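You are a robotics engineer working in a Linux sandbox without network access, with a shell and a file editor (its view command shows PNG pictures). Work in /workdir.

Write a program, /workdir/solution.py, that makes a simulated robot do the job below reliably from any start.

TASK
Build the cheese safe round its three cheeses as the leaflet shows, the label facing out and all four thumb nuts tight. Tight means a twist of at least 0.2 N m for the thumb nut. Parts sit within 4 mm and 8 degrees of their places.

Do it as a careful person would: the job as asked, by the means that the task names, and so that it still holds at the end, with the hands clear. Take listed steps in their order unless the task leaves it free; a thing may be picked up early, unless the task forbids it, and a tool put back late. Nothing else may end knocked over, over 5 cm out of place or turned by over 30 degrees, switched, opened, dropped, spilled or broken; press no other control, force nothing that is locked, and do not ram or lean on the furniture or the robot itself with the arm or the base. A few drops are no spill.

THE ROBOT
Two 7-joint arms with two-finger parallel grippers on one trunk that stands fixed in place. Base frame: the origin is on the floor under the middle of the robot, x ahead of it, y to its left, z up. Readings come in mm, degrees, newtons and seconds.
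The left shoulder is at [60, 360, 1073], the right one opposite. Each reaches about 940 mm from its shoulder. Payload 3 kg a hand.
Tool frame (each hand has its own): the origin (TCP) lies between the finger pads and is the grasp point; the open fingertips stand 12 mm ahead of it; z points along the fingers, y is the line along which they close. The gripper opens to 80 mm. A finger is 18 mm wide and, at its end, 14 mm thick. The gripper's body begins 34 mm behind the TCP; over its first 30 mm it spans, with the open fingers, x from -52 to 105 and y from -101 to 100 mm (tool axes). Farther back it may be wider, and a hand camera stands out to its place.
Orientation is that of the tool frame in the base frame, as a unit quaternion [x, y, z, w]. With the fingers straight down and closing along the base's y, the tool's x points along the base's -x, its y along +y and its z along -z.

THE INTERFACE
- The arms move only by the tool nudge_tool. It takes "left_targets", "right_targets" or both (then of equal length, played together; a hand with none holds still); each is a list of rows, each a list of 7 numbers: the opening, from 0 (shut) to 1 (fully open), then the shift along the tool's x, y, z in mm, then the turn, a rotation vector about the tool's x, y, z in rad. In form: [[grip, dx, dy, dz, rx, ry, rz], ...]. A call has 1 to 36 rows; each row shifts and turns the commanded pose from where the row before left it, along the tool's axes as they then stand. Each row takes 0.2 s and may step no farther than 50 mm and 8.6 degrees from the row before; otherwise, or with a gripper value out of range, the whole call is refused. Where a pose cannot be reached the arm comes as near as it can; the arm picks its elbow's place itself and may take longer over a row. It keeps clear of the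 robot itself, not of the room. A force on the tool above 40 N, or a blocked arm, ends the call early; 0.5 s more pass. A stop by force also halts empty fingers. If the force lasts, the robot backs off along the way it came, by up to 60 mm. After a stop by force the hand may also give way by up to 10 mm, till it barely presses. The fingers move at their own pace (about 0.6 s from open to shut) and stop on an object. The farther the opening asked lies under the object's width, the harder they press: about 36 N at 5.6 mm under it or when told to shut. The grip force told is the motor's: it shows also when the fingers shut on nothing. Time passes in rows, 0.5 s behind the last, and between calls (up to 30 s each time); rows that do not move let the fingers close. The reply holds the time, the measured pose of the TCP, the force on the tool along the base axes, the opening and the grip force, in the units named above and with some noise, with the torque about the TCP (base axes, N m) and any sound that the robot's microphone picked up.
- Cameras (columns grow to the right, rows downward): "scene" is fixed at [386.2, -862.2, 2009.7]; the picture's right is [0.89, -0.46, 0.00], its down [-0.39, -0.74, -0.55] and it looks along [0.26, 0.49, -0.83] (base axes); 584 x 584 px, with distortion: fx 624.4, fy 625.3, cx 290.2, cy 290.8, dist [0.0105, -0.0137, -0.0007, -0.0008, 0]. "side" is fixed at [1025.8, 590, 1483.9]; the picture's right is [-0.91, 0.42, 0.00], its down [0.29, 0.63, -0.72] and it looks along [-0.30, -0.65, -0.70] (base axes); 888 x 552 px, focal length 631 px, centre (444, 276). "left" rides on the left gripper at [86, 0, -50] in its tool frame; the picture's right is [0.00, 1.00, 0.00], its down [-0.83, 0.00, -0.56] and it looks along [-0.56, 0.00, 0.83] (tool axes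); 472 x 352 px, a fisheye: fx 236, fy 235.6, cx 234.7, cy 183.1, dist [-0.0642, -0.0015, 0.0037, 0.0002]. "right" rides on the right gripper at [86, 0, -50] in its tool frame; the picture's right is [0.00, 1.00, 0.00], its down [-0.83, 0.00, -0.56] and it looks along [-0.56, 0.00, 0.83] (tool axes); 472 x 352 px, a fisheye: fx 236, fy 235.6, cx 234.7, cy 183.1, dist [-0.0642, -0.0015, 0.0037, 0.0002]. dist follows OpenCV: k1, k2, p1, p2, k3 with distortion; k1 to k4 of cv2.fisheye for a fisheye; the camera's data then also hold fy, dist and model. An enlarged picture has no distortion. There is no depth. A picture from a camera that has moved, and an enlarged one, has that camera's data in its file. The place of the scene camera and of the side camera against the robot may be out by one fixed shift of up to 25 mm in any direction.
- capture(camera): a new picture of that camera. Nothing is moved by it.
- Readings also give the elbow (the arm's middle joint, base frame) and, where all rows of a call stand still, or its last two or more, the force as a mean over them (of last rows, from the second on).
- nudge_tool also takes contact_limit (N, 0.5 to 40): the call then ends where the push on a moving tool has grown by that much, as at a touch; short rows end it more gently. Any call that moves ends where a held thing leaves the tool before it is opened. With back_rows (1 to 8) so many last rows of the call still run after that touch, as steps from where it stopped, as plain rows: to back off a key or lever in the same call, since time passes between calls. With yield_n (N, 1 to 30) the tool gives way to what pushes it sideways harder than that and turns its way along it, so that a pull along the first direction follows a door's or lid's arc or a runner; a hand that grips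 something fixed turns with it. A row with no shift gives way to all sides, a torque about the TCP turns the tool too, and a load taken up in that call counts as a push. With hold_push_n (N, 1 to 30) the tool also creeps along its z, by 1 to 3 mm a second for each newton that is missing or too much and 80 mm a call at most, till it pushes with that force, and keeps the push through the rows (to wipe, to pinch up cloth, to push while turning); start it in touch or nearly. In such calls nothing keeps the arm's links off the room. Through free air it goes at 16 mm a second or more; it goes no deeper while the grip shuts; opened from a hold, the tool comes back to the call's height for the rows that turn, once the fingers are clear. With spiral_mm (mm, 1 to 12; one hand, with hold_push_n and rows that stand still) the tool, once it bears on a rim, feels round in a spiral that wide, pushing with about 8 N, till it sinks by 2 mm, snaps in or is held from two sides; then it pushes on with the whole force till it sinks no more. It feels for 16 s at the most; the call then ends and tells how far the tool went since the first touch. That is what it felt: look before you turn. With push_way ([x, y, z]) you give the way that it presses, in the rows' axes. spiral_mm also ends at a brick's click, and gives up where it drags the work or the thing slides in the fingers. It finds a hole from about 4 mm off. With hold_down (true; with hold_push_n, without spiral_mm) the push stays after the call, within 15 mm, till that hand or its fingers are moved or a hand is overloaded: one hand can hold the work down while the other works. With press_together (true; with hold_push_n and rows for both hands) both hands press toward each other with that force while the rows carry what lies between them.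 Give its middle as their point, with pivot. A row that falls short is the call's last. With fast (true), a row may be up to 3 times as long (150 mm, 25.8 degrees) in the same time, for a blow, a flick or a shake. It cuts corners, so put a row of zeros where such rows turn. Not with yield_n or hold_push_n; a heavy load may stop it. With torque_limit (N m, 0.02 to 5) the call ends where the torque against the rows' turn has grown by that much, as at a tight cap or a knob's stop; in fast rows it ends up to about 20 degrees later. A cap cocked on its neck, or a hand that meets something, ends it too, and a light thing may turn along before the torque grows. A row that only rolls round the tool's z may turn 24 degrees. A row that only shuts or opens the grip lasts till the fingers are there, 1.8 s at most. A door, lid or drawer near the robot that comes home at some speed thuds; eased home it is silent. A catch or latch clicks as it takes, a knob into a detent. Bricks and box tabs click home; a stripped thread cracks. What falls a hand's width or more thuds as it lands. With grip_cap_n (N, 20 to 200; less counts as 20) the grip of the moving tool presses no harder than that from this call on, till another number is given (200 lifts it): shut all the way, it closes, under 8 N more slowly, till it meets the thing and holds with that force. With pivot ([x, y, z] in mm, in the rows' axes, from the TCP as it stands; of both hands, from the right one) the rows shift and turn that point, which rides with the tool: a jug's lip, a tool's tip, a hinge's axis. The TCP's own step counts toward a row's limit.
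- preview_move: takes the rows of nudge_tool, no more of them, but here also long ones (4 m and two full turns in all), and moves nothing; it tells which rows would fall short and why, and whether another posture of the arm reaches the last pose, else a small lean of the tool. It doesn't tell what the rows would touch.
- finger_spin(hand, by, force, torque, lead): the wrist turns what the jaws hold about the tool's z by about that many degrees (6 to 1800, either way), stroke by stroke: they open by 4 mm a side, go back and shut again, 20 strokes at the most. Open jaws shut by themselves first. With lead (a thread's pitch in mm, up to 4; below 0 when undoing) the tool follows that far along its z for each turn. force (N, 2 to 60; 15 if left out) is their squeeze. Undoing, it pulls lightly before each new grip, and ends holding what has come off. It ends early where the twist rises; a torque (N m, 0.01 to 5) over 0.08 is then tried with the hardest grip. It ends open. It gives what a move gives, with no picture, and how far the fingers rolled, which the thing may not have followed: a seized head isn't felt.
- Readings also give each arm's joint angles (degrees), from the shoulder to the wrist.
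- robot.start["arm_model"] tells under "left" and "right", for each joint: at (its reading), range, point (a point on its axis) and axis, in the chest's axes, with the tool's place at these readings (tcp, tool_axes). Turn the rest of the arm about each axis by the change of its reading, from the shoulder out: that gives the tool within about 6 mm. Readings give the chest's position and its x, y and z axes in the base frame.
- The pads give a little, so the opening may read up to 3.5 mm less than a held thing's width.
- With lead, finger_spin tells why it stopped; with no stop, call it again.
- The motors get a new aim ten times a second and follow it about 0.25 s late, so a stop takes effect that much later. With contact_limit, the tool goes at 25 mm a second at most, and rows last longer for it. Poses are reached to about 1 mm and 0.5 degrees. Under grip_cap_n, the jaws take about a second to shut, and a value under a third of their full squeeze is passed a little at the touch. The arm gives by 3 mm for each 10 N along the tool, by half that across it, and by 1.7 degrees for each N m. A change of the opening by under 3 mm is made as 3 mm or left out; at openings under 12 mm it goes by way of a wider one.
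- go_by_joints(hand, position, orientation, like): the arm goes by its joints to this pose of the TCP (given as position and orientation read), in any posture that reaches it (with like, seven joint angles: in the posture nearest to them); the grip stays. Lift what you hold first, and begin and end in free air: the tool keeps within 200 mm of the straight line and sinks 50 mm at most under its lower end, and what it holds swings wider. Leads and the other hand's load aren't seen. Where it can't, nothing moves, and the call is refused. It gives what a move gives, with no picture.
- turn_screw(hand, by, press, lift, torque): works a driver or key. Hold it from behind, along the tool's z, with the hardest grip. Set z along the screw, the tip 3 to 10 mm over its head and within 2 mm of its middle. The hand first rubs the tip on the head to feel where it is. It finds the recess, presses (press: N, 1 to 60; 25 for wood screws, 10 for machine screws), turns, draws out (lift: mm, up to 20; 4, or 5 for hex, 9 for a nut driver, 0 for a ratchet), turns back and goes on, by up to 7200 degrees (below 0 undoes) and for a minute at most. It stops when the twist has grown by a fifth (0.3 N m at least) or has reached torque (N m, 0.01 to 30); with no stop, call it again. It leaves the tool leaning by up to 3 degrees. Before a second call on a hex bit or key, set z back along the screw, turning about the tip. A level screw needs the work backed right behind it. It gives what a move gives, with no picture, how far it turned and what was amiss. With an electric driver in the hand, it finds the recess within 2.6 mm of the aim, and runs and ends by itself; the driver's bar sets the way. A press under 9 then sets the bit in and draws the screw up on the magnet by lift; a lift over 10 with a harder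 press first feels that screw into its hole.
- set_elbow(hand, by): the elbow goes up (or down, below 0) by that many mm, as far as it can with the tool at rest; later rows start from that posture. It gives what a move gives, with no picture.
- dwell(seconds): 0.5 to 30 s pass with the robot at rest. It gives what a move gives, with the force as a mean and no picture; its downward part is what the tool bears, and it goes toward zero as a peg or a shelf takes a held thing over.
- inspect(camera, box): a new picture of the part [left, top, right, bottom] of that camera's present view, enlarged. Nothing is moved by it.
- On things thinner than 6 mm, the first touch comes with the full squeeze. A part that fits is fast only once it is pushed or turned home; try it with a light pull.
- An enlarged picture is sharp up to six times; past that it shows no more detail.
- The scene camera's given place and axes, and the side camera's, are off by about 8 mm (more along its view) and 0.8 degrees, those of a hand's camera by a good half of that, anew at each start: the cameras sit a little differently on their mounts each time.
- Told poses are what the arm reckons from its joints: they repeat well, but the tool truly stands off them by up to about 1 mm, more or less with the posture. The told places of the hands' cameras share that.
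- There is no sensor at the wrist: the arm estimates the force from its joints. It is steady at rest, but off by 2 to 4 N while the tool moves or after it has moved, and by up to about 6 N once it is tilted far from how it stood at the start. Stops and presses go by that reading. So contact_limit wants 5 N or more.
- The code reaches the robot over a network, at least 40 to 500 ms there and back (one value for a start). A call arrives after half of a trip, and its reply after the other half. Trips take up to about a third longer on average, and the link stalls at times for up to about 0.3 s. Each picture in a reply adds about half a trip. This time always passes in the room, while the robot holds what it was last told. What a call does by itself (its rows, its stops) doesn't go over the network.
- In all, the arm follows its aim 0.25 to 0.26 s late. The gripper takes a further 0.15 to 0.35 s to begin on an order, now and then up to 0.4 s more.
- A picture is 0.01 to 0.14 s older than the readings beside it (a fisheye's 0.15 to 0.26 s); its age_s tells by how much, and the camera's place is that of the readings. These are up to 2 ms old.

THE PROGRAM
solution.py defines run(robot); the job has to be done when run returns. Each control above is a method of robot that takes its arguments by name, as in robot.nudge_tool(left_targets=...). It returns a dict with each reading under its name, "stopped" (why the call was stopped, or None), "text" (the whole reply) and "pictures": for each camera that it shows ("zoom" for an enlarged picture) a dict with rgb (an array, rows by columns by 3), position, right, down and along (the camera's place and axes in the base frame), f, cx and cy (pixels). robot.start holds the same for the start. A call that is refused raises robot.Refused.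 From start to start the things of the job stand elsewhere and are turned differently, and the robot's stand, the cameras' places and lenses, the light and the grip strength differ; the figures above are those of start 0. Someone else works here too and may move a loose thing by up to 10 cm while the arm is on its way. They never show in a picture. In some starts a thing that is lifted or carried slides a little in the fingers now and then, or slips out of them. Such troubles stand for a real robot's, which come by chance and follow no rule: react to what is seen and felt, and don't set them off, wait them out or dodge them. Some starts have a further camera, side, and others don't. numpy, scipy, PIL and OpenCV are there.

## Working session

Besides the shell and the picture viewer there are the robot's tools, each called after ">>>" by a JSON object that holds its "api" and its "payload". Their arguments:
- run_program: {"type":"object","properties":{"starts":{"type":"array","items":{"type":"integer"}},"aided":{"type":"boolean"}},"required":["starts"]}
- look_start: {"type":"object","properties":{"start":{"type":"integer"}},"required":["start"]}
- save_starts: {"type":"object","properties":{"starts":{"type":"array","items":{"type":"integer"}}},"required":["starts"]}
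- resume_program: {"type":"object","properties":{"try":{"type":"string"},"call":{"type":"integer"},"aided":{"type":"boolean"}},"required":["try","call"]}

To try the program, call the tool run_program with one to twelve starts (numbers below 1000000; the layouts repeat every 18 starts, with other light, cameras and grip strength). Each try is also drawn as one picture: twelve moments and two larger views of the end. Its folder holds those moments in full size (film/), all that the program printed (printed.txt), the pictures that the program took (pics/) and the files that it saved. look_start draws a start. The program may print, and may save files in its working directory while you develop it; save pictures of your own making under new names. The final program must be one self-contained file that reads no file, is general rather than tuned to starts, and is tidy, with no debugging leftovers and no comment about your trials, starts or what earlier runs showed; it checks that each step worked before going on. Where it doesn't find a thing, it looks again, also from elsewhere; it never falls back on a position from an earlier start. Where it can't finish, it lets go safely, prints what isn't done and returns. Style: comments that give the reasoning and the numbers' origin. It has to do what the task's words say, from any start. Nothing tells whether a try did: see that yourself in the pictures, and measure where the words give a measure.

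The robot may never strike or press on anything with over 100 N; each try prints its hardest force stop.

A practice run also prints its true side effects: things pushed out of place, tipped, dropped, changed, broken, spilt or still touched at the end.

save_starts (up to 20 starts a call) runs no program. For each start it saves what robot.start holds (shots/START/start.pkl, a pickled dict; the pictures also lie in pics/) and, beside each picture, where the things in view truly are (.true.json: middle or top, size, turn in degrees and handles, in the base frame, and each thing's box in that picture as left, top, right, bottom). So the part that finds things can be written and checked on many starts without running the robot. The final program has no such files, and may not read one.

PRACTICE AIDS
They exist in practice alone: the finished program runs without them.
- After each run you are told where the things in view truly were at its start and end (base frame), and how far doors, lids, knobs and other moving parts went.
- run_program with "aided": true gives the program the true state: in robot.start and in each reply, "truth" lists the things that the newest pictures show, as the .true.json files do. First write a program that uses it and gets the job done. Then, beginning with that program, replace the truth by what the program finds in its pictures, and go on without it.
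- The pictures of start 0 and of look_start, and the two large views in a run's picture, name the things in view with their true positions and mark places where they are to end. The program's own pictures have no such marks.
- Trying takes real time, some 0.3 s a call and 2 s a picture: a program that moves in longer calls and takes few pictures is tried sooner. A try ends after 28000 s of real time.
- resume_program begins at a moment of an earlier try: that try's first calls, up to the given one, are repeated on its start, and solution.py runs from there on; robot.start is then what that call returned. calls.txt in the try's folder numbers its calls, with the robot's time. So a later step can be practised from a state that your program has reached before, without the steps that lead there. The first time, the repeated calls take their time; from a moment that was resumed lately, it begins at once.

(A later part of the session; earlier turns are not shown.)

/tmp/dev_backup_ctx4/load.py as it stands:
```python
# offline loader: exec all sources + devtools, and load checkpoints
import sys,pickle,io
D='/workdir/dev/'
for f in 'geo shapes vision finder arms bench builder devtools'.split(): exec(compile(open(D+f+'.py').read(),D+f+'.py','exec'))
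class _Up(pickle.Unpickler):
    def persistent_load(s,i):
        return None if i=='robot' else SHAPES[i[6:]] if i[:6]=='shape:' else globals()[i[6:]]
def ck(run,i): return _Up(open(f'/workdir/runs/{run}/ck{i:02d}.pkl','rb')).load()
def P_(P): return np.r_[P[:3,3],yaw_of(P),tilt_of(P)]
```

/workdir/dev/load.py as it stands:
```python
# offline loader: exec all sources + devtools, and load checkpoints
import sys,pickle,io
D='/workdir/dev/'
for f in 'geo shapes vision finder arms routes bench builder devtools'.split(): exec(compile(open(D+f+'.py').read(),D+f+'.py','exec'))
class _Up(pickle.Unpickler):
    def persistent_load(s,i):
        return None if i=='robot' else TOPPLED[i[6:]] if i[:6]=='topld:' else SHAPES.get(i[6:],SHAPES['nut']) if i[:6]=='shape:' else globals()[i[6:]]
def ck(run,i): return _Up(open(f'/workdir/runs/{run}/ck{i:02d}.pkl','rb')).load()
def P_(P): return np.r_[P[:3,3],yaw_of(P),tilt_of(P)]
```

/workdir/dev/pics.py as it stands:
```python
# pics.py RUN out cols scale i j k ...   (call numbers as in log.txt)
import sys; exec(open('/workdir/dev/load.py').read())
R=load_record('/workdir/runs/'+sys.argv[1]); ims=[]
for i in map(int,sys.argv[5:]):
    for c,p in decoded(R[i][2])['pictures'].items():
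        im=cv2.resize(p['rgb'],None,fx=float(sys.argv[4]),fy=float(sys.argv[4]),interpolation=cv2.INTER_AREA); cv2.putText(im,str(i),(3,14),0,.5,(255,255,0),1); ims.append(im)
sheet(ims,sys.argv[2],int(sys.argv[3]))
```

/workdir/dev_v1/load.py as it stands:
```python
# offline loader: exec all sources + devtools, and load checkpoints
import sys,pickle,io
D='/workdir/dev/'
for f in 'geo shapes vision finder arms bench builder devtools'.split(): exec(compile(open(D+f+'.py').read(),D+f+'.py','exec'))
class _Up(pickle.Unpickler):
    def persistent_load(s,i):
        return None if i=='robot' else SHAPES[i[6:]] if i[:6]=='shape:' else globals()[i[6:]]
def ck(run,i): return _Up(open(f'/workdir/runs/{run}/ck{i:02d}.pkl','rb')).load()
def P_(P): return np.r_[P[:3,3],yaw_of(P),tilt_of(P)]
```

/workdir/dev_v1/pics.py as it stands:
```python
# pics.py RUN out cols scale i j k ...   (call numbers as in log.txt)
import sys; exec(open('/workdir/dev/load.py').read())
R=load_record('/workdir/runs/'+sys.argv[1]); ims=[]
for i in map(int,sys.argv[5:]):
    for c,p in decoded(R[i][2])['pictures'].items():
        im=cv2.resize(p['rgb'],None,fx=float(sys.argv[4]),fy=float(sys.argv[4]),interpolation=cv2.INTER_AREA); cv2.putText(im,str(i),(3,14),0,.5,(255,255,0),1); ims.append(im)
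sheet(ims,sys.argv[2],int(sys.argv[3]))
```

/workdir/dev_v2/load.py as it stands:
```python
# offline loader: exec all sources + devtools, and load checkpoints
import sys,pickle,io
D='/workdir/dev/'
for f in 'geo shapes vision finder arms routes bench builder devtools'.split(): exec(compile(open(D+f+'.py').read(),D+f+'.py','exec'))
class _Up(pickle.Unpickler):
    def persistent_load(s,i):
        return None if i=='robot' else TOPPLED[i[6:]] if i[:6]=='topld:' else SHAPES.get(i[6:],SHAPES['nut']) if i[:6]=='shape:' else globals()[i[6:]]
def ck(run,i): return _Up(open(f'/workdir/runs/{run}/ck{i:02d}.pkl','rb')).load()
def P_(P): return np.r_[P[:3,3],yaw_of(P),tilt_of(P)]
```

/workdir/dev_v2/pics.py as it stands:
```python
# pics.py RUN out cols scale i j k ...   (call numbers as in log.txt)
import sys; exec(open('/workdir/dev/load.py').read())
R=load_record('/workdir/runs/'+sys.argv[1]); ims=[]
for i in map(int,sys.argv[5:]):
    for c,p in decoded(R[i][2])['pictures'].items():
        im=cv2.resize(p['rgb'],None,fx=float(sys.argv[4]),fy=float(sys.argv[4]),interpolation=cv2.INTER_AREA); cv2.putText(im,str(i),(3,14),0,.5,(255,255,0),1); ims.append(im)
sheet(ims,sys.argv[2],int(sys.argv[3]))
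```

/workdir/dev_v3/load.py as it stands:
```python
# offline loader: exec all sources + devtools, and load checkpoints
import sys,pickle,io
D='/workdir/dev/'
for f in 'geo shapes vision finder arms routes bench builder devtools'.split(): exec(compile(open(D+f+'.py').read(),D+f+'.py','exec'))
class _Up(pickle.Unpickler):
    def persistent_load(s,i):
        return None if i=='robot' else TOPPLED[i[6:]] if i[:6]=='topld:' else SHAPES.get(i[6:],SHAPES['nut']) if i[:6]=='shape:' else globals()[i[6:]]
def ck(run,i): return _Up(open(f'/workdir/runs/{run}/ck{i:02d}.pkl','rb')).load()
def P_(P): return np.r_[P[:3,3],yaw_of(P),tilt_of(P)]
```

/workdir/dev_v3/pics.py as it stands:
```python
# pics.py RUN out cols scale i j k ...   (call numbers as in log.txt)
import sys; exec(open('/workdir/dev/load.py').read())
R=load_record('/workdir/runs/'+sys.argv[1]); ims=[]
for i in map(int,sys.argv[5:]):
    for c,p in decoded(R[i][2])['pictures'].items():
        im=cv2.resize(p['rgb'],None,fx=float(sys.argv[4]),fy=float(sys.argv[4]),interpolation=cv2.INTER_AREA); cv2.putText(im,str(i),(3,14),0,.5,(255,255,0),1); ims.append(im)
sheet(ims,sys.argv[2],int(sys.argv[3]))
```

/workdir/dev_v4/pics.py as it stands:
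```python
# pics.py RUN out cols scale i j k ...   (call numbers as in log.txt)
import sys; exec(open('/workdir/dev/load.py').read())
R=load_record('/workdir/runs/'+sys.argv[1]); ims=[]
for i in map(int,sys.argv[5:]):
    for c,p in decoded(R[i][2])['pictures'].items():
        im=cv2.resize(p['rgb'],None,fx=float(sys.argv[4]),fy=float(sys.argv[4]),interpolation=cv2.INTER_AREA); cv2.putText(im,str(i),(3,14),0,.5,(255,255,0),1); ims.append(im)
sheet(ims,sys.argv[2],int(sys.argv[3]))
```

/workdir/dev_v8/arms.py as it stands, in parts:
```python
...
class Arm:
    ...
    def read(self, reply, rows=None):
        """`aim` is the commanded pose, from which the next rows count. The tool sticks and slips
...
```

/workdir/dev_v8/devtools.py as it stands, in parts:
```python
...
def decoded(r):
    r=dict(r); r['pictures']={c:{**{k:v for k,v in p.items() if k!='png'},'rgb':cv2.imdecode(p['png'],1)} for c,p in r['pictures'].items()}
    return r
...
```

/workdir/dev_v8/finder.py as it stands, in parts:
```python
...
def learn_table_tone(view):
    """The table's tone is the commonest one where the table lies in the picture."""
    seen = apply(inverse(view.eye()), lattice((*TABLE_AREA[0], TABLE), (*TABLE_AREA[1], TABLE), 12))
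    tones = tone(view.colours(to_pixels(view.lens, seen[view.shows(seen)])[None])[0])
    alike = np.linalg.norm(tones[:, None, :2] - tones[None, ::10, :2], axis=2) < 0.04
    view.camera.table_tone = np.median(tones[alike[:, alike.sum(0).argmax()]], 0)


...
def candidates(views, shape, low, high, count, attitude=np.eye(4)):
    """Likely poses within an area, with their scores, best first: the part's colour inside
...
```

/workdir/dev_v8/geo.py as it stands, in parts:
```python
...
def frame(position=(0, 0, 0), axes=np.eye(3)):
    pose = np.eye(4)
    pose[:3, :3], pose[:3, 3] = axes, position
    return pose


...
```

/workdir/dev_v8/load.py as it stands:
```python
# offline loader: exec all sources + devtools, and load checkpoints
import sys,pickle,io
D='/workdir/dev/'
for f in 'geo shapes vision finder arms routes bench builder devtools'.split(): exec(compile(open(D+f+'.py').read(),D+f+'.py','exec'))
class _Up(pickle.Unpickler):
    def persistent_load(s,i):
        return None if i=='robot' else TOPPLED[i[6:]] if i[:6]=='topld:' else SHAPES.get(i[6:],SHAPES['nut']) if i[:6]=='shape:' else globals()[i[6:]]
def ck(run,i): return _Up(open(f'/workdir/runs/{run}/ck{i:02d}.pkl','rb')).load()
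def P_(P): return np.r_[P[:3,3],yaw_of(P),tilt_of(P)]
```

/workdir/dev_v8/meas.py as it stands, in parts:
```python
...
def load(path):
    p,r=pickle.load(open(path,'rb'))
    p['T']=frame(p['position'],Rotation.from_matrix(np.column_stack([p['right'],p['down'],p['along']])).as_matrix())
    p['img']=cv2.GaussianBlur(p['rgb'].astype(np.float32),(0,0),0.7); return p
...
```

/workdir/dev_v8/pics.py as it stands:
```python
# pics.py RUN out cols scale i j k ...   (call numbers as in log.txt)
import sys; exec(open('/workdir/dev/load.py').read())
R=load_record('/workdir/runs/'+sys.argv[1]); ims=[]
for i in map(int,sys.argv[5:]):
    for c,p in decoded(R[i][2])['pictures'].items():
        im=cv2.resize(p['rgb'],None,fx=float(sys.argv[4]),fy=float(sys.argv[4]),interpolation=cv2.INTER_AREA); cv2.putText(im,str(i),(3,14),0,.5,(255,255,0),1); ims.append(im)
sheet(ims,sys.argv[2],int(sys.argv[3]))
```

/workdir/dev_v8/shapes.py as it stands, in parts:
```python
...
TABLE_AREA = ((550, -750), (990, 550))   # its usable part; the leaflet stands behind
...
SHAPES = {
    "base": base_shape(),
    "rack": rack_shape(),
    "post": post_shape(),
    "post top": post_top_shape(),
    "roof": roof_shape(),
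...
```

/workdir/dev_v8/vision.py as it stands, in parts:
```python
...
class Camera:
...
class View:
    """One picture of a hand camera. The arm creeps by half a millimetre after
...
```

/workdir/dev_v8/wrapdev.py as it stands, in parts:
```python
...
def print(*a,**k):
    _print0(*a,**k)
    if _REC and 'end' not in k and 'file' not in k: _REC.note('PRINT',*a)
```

```bash
cd /workdir; head -30 runs/023_start73/calls.txt | cut -c1-120; ls runs/*/record.pkl | sed 's/runs.//; s/.record.pkl//' | tr '\n' ' '; python3 dev/pics.py 023_start73 /tmp/a.png 3 1 1 2 3 4 5
```

```text
1 1.5 s nudge_tool
2 1.5 s capture
3 1.6 s capture
4 3.3 s inspect
5 6.3 s nudge_tool
6 8.7 s nudge_tool
7 8.8 s capture
8 8.9 s capture
9 8.9 s inspect
10 9.7 s inspect
11 14.2 s nudge_tool
12 14.3 s capture
13 14.4 s capture
14 14.5 s inspect
15 15.1 s inspect
16 19.4 s nudge_tool
17 19.4 s capture
18 19.5 s capture
19 19.6 s inspect
20 20.9 s inspect
21 34.1 s nudge_tool
22 34.2 s inspect
23 35.2 s nudge_tool
24 38.2 s nudge_tool
25 38.2 s capture
26 41.6 s nudge_tool
27 41.7 s capture
28 45.1 s nudge_tool
29 45.1 s capture
30 50.8 s nudge_tool
007_start0 007_start1 007_start10 007_start13 007_start15 007_start16 007_start3 007_start4 007_start6 007_start7 007_start8 007_start9 008_start0 008_start13 009_start13 010_start13 011_start0 011_start1 011_start11 011_start2 011_start3 011_start5 012_start1 012_start2 012_start3 013_start0 013_start1 013_start2 013_start3 013_start4 013_start5 014_start18 014_start22 014_start23 015_start0 015_start2 015_start21 015_start4 015_start5 016_start24 017_start28 017_start29 017_start34 017_start35 017_start36 017_start37 018_start38 018_start39 018_start40 018_start43 018_start44 018_start46 018_start49 019_start38 019_start40 019_start44 020_start50 021_start34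 023_start71 023_start72 023_start73 023_start74 023_start75 023_start76 023_start77 023_start78 023_start79 023_start80 023_start81 023_start82 
```

View /tmp/a.png

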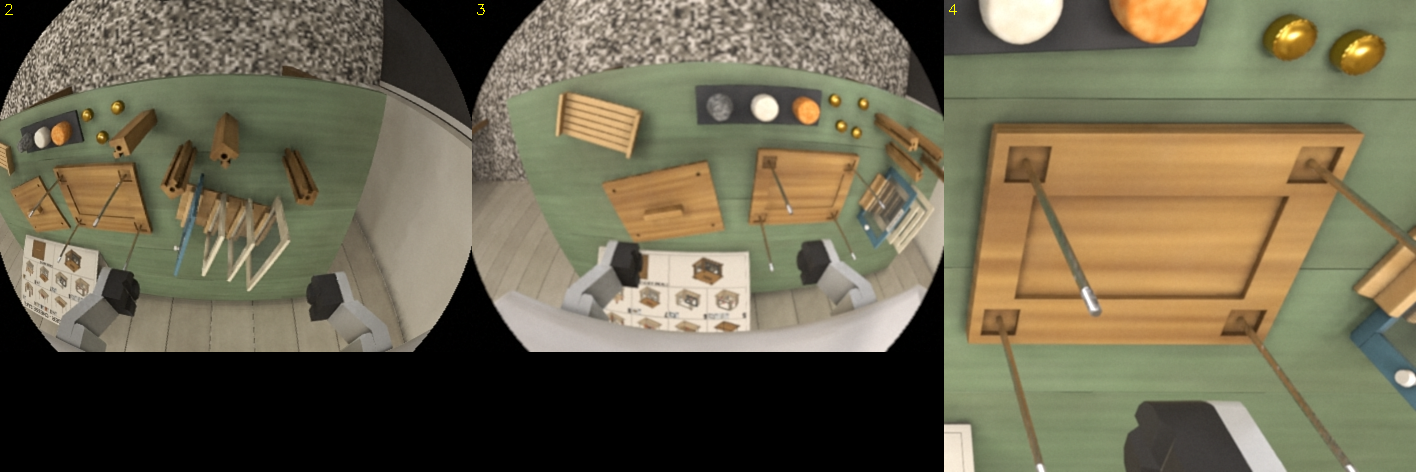

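View /workdir/runs/023_start73/film.png

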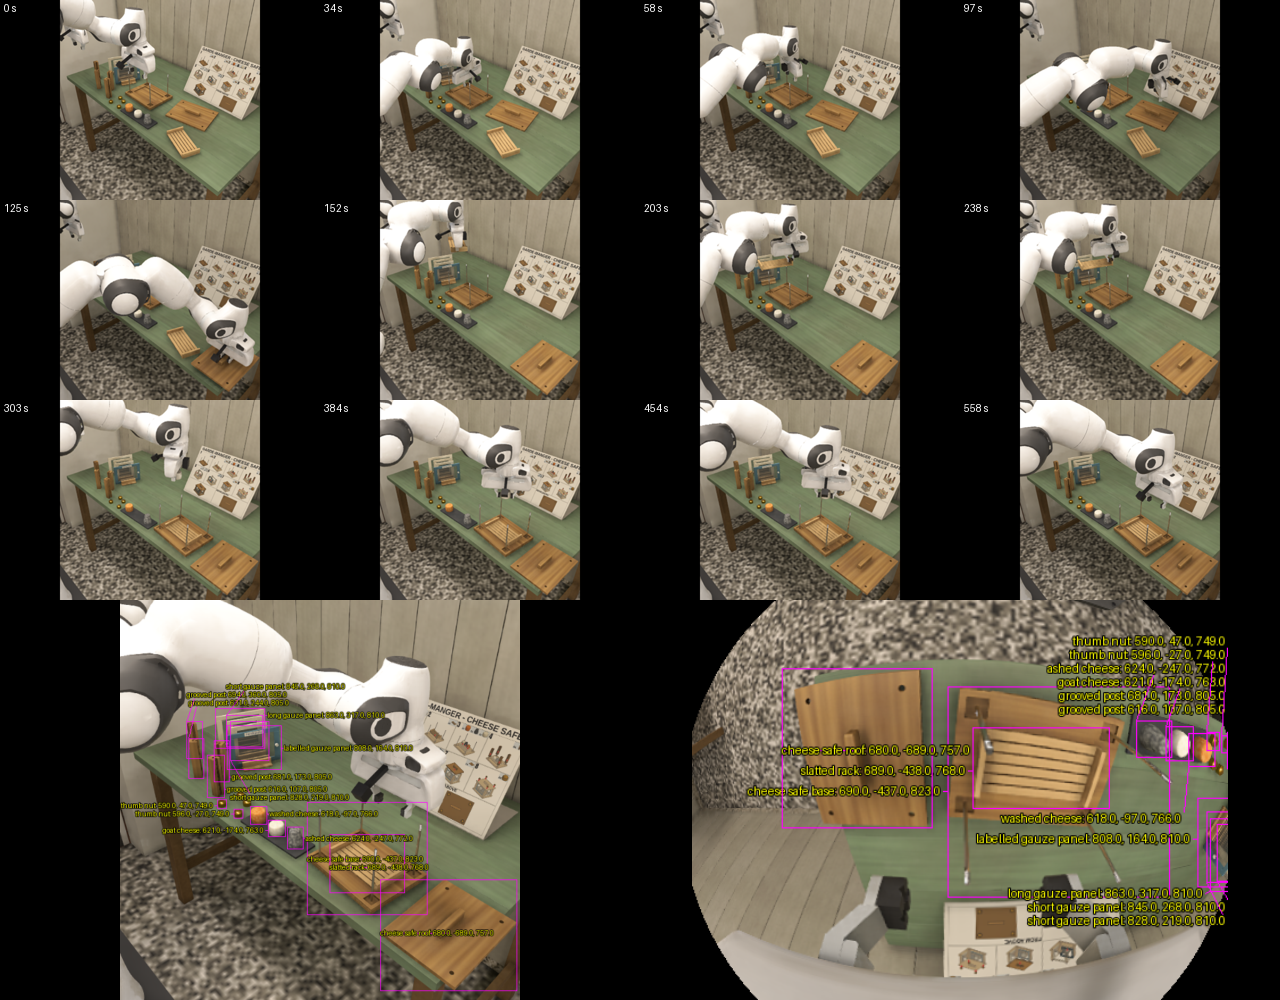

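```bash
cd /workdir; cat > /tmp/cand.py <<'EOF'
exec(open('/workdir/dev/load.py').read())
import os
for d in sorted(glob.glob('/workdir/runs/*/record.pkl')):
    d=os.path.dirname(d)
    R=[]
    with open(d+'/record.pkl','rb') as f:
        for i in range(5):
            try: R.append(pickle.load(f))
            except Exception: break
    names=[r[0] for r in R]
    caps=[r for r in R if r[0]=='capture' and r[1]['camera']=='right']
    nud=[r for r in R if r[0]=='nudge_tool']
    if not caps or not nud: print(d,names); continue
    last=nud[0][2]; p=decoded(caps[0][2])['pictures']['right']
    if abs(last['right_position'][0]-610)>5: print(d,'other stance'); continue
    cam=Camera('right',p,frame(last['right_position'],Rotation.from_quat(last['right_orientation']).as_matrix()))
    v=View(p,cam,80); learn_table_tone(v)
    out=os.path.basename(d)
    for k in('base','roof'):
        out+='  '+k+' '+' '.join('(%4.0f %4.0f %.3f)'%(*P[:2,3],s) for P,s in candidates([v],SHAPES[k],*TABLE_AREA,3))
    print(out,flush=True)
EOF
python3 /tmp/cand.py
```

```text
007_start0  base ( 799 -129 0.226) ( 817 -435 0.108) ( 715 -150 0.038)  roof ( 829 -441 0.234) ( 805 -129 0.210) ( 721 -153 0.035)
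007_start1  base ( 793  -60 0.188) ( 838 -360 0.128) ( 706  -87 0.038)  roof ( 847 -363 0.282) ( 796  -57 0.221) ( 712  -72 0.032)
007_start10  base ( 838 -108 0.205) ( 811 -426 0.112) ( 748 -120 0.026)  roof ( 823 -432 0.254) ( 847 -105 0.177) ( 769  -60 0.032)
007_start13  base ( 832  -87 0.191) ( 859 -417 0.125) ( 751  -57 0.030)  roof ( 871 -420 0.280) ( 841  -84 0.229) ( 760  -57 0.040)
007_start15  base ( 829 -123 0.195) ( 835 -435 0.148) ( 742 -123 0.038)  roof ( 847 -438 0.309) ( 832 -120 0.191) ( 757 -162 0.028)
007_start16  base ( 796  -63 0.167) ( 844 -369 0.131) ( 712  -75 0.034)  roof ( 856 -369 0.298) ( 805  -60 0.197) ( 721  -81 0.036)
007_start3  base ( 823  -75 0.213) ( 832 -435 0.133) ( 754 -129 0.027)  roof ( 844 -441 0.299) ( 838  -72 0.225) ( 760 -111 0.028)
007_start4  base ( 808 -114 0.228) ( 820 -438 0.147) ( 718 -147 0.023)  roof ( 832 -441 0.304) ( 811 -108 0.199) ( 727 -144 0.021)
007_start6  base ( 823 -132 0.211) ( 802 -408 0.166) ( 703 -417 0.048)  roof ( 814 -414 0.342) ( 829 -129 0.183) ( 730 -405 0.044)
007_start7  base ( 838 -126 0.225) ( 832 -429 0.156) ( 748 -138 0.033)  roof ( 844 -432 0.348) ( 844 -126 0.214) ( 757 -135 0.038)
007_start8  base ( 820  -96 0.192) ( 805 -384 0.155) ( 697 -393 0.076)  roof ( 814 -387 0.368) ( 832  -93 0.187) ( 709 -396 0.064)
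007_start9  base ( 811 -126 0.186) ( 820 -441 0.162) ( 721 -435 0.042)  roof ( 832 -447 0.360) ( 820 -123 0.179) ( 748 -438 0.063)
008_start0  base ( 802 -132 0.218) ( 817 -435 0.110) ( 718 -150 0.042)  roof ( 829 -441 0.239) ( 805 -126 0.213) ( 721 -147 0.034)
008_start13  base ( 832  -87 0.190) ( 859 -417 0.125) ( 748  -78 0.029)  roof ( 871 -420 0.276) ( 841  -84 0.223) ( 760  -57 0.039)
/workdir/runs/009_start13 ['start', 'nudge_tool', 'nudge_tool', 'nudge_tool', 'inspect']
/workdir/runs/010_start13 ['start', 'nudge_tool', 'inspect', 'nudge_tool', 'nudge_tool']
/workdir/runs/011_start0 ['start']
/workdir/runs/011_start1 ['start']
/workdir/runs/011_start11 ['start']
/workdir/runs/011_start2 ['start']
/workdir/runs/011_start3 ['start']
/workdir/runs/011_start5 ['start']
012_start1  base ( 793  -60 0.188) ( 838 -360 0.128) ( 706  -87 0.037)  roof ( 847 -363 0.281) ( 796  -57 0.222) ( 712  -72 0.033)
012_start2  base ( 817  -84 0.207) ( 832 -369 0.151) ( 802 -270 0.045)  roof ( 844 -366 0.311) ( 826  -81 0.154) ( 742 -105 0.040)
012_start3  base ( 826  -78 0.211) ( 832 -435 0.132) ( 754 -126 0.028)  roof ( 844 -441 0.295) ( 838  -72 0.225) ( 760 -111 0.028)
013_start0  base ( 802 -129 0.223) ( 817 -435 0.107) ( 718 -114 0.042)  roof ( 832 -441 0.239) ( 808 -129 0.217) ( 724 -111 0.036)
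013_start1  base ( 793  -60 0.184) ( 835 -360 0.125) ( 706  -87 0.038)  roof ( 847 -363 0.282) ( 796  -57 0.219) ( 712  -84 0.032)
013_start2  base ( 817  -84 0.207) ( 832 -369 0.151) ( 802 -270 0.045)  roof ( 844 -366 0.311) ( 826  -81 0.154) ( 742 -105 0.040)
013_start3  base ( 826  -75 0.211) ( 832 -435 0.132) ( 754 -126 0.028)  roof ( 844 -441 0.295) ( 838  -72 0.225) ( 760 -111 0.028)
013_start4  base ( 808 -114 0.229) ( 820 -438 0.146) ( 718 -150 0.025)  roof ( 832 -441 0.300) ( 814 -111 0.200) ( 727 -144 0.022)
013_start5  base ( 802 -147 0.168) ( 835 -414 0.119) ( 817 -312 0.038)  roof ( 844 -417 0.253) ( 814 -147 0.196) ( 733 -129 0.037)
014_start18  base ( 796 -132 0.247) ( 817 -441 0.135) ( 712 -153 0.041)  roof ( 829 -447 0.283) ( 802 -132 0.212) ( 718 -156 0.038)
014_start22  base ( 823 -111 0.212) ( 835 -429 0.124) ( 742 -129 0.034)  roof ( 847 -435 0.255) ( 829 -105 0.204) ( 745  -96 0.027)
014_start23  base ( 805 -141 0.214) ( 829 -414 0.147) ( 814 -309 0.046)  roof ( 841 -417 0.332) ( 811 -138 0.201) ( 730 -120 0.039)
015_start0  base ( 799 -129 0.219) ( 817 -435 0.108) ( 715 -153 0.040)  roof ( 829 -441 0.236) ( 805 -126 0.214) ( 721 -153 0.034)
015_start2  base ( 817  -84 0.215) ( 832 -369 0.150) ( 730 -105 0.043)  roof ( 841 -366 0.309) ( 826  -81 0.153) ( 742 -105 0.037)
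015_start21  base ( 841  -72 0.185) ( 844 -438 0.140) ( 736 -456 0.050)  roof ( 856 -444 0.304) ( 850  -69 0.185) ( 733 -456 0.067)
015_start4  base ( 808 -114 0.227) ( 820 -438 0.147) ( 718 -147 0.022)  roof ( 832 -441 0.304) ( 811 -108 0.199) ( 727 -144 0.021)
015_start5  base ( 802 -147 0.166) ( 832 -414 0.118) ( 817 -309 0.041)  roof ( 844 -417 0.259) ( 811 -147 0.191) ( 730 -114 0.034)
016_start24  base ( 820 -138 0.185) ( 799 -411 0.152) ( 682 -417 0.053)  roof ( 808 -414 0.327) ( 826 -135 0.176) ( 724 -408 0.047)
017_start28  base ( 835 -114 0.217) ( 811 -432 0.146) ( 724 -450 0.034)  roof ( 820 -438 0.348) ( 844 -111 0.198) ( 730 -423 0.047)
017_start29  base ( 844 -111 0.171) ( 832 -444 0.134) ( 745 -447 0.034)  roof ( 844 -450 0.307) ( 853 -111 0.140) ( 751 -447 0.035)
017_start34  base ( 805  -63 0.195) ( 847 -363 0.115) ( 721  -69 0.037)  roof ( 856 -369 0.267) ( 811  -57 0.238) ( 727  -69 0.037)
017_start35  base ( 835  -75 0.182) ( 853 -402 0.113) ( 757 -117 0.024)  roof ( 862 -405 0.226) ( 844  -69 0.179) ( 760 -111 0.023)
017_start36  base ( 793 -123 0.277) ( 811 -429 0.122) ( 709 -147 0.051)  roof ( 823 -435 0.256) ( 799 -123 0.250) ( 715 -144 0.042)
017_start37  base ( 793  -54 0.215) ( 838 -360 0.139) ( 706  -84 0.041)  roof ( 850 -363 0.321) ( 802  -51 0.198) ( 712  -72 0.037)
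018_start38  base ( 817  -90 0.201) ( 832 -372 0.154) ( 733 -111 0.047)  roof ( 844 -372 0.327) ( 826  -87 0.148) ( 730 -102 0.039)
018_start39  base ( 829  -90 0.161) ( 835 -441 0.118) ( 745 -450 0.029)  roof ( 847 -447 0.249) ( 841  -84 0.194) ( 763 -123 0.030)
018_start40  base ( 820 -108 0.226) ( 835 -423 0.144) ( 736 -150 0.028)  roof ( 847 -429 0.280) ( 826 -105 0.204) ( 745 -141 0.024)
018_start43  base ( 826 -132 0.163) ( 817 -423 0.112) ( 712 -432 0.044)  roof ( 826 -429 0.244) ( 832 -129 0.184) ( 709 -444 0.064)
018_start44  base ( 820 -102 0.142) ( 802 -381 0.126) ( 697 -393 0.064)  roof ( 814 -387 0.281) ( 826  -96 0.157) ( 730 -393 0.069)
018_start46  base ( 838 -111 0.185) ( 811 -429 0.123) ( 718 -447 0.029)  roof ( 823 -435 0.295) ( 844 -108 0.176) ( 769  -63 0.031)
018_start49  base ( 832  -81 0.205) ( 862 -414 0.134) ( 751  -54 0.037)  roof ( 874 -417 0.302) ( 841  -81 0.222) ( 757  -57 0.045)
019_start38  base ( 817  -90 0.212) ( 832 -372 0.152) ( 733 -108 0.048)  roof ( 844 -372 0.322) ( 826  -87 0.157) ( 742 -114 0.033)
019_start40  base ( 820 -108 0.226) ( 835 -423 0.141) ( 736 -153 0.028)  roof ( 847 -429 0.280) ( 826 -105 0.202) ( 742 -141 0.025)
019_start44  base ( 823 -102 0.142) ( 802 -384 0.127) ( 697 -393 0.065)  roof ( 814 -387 0.284) ( 826  -96 0.153) ( 730 -393 0.068)
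020_start50  base ( 814 -135 0.287) ( 802 -405 0.160) ( 706 -408 0.054)  roof ( 814 -408 0.367) ( 820 -135 0.280) ( 715 -417 0.057)
021_start34  base ( 802  -63 0.192) ( 844 -363 0.116) ( 718  -69 0.035)  roof ( 856 -369 0.264) ( 811  -57 0.235) ( 727  -69 0.036)
023_start71  base ( 832  -78 0.185) ( 850 -405 0.127) ( 748 -117 0.022)  roof ( 862 -411 0.257) ( 838  -78 0.168) ( 757 -111 0.023)
023_start72  base ( 796 -138 0.221) ( 814 -438 0.107) ( 712 -156 0.044)  roof ( 826 -444 0.236) ( 799 -138 0.226) ( 715 -159 0.039)
023_start73  base ( 799  -48 0.191) ( 838 -348 0.111) ( 709  -78 0.036)  roof ( 805  -45 0.244) ( 850 -351 0.236) ( 721  -72 0.034)
023_start74  base ( 814  -96 0.210) ( 829 -375 0.134) ( 730 -120 0.049)  roof ( 838 -375 0.294) ( 823  -93 0.222) ( 730 -114 0.043)
023_start75  base ( 835  -75 0.139) ( 844 -444 0.120) ( 730 -453 0.053)  roof ( 853 -447 0.273) ( 847  -72 0.138) ( 730 -459 0.071)
023_start76  base ( 808 -105 0.251) ( 829 -432 0.141) ( 724 -147 0.025)  roof ( 841 -435 0.299) ( 817 -102 0.213) ( 736 -141 0.030)
023_start77  base ( 808 -138 0.224) ( 832 -405 0.134) ( 817 -288 0.044)  roof ( 844 -408 0.325) ( 814 -135 0.236) ( 730 -117 0.042)
023_start78  base ( 817 -129 0.243) ( 796 -405 0.148) ( 709 -435 0.041)  roof ( 808 -411 0.311) ( 823 -126 0.217) ( 739 -156 0.037)
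023_start79  base ( 829 -123 0.194) ( 823 -429 0.146) ( 700 -453 0.033)  roof ( 832 -432 0.312) ( 835 -123 0.185) ( 745 -135 0.034)
023_start80  base ( 817  -99 0.194) ( 808 -381 0.144) ( 814 -255 0.027)  roof ( 820 -384 0.324) ( 829  -93 0.215) ( 712 -399 0.045)
023_start81  base ( 811 -114 0.215) ( 823 -432 0.145) ( 826  -12 0.041)  roof ( 832 -435 0.325) ( 820 -111 0.197) ( 742  -72 0.036)
023_start82  base ( 841 -108 0.205) ( 814 -426 0.117) ( 724 -435 0.031)  roof ( 823 -429 0.258) ( 850 -105 0.191) ( 736 -444 0.033)
```

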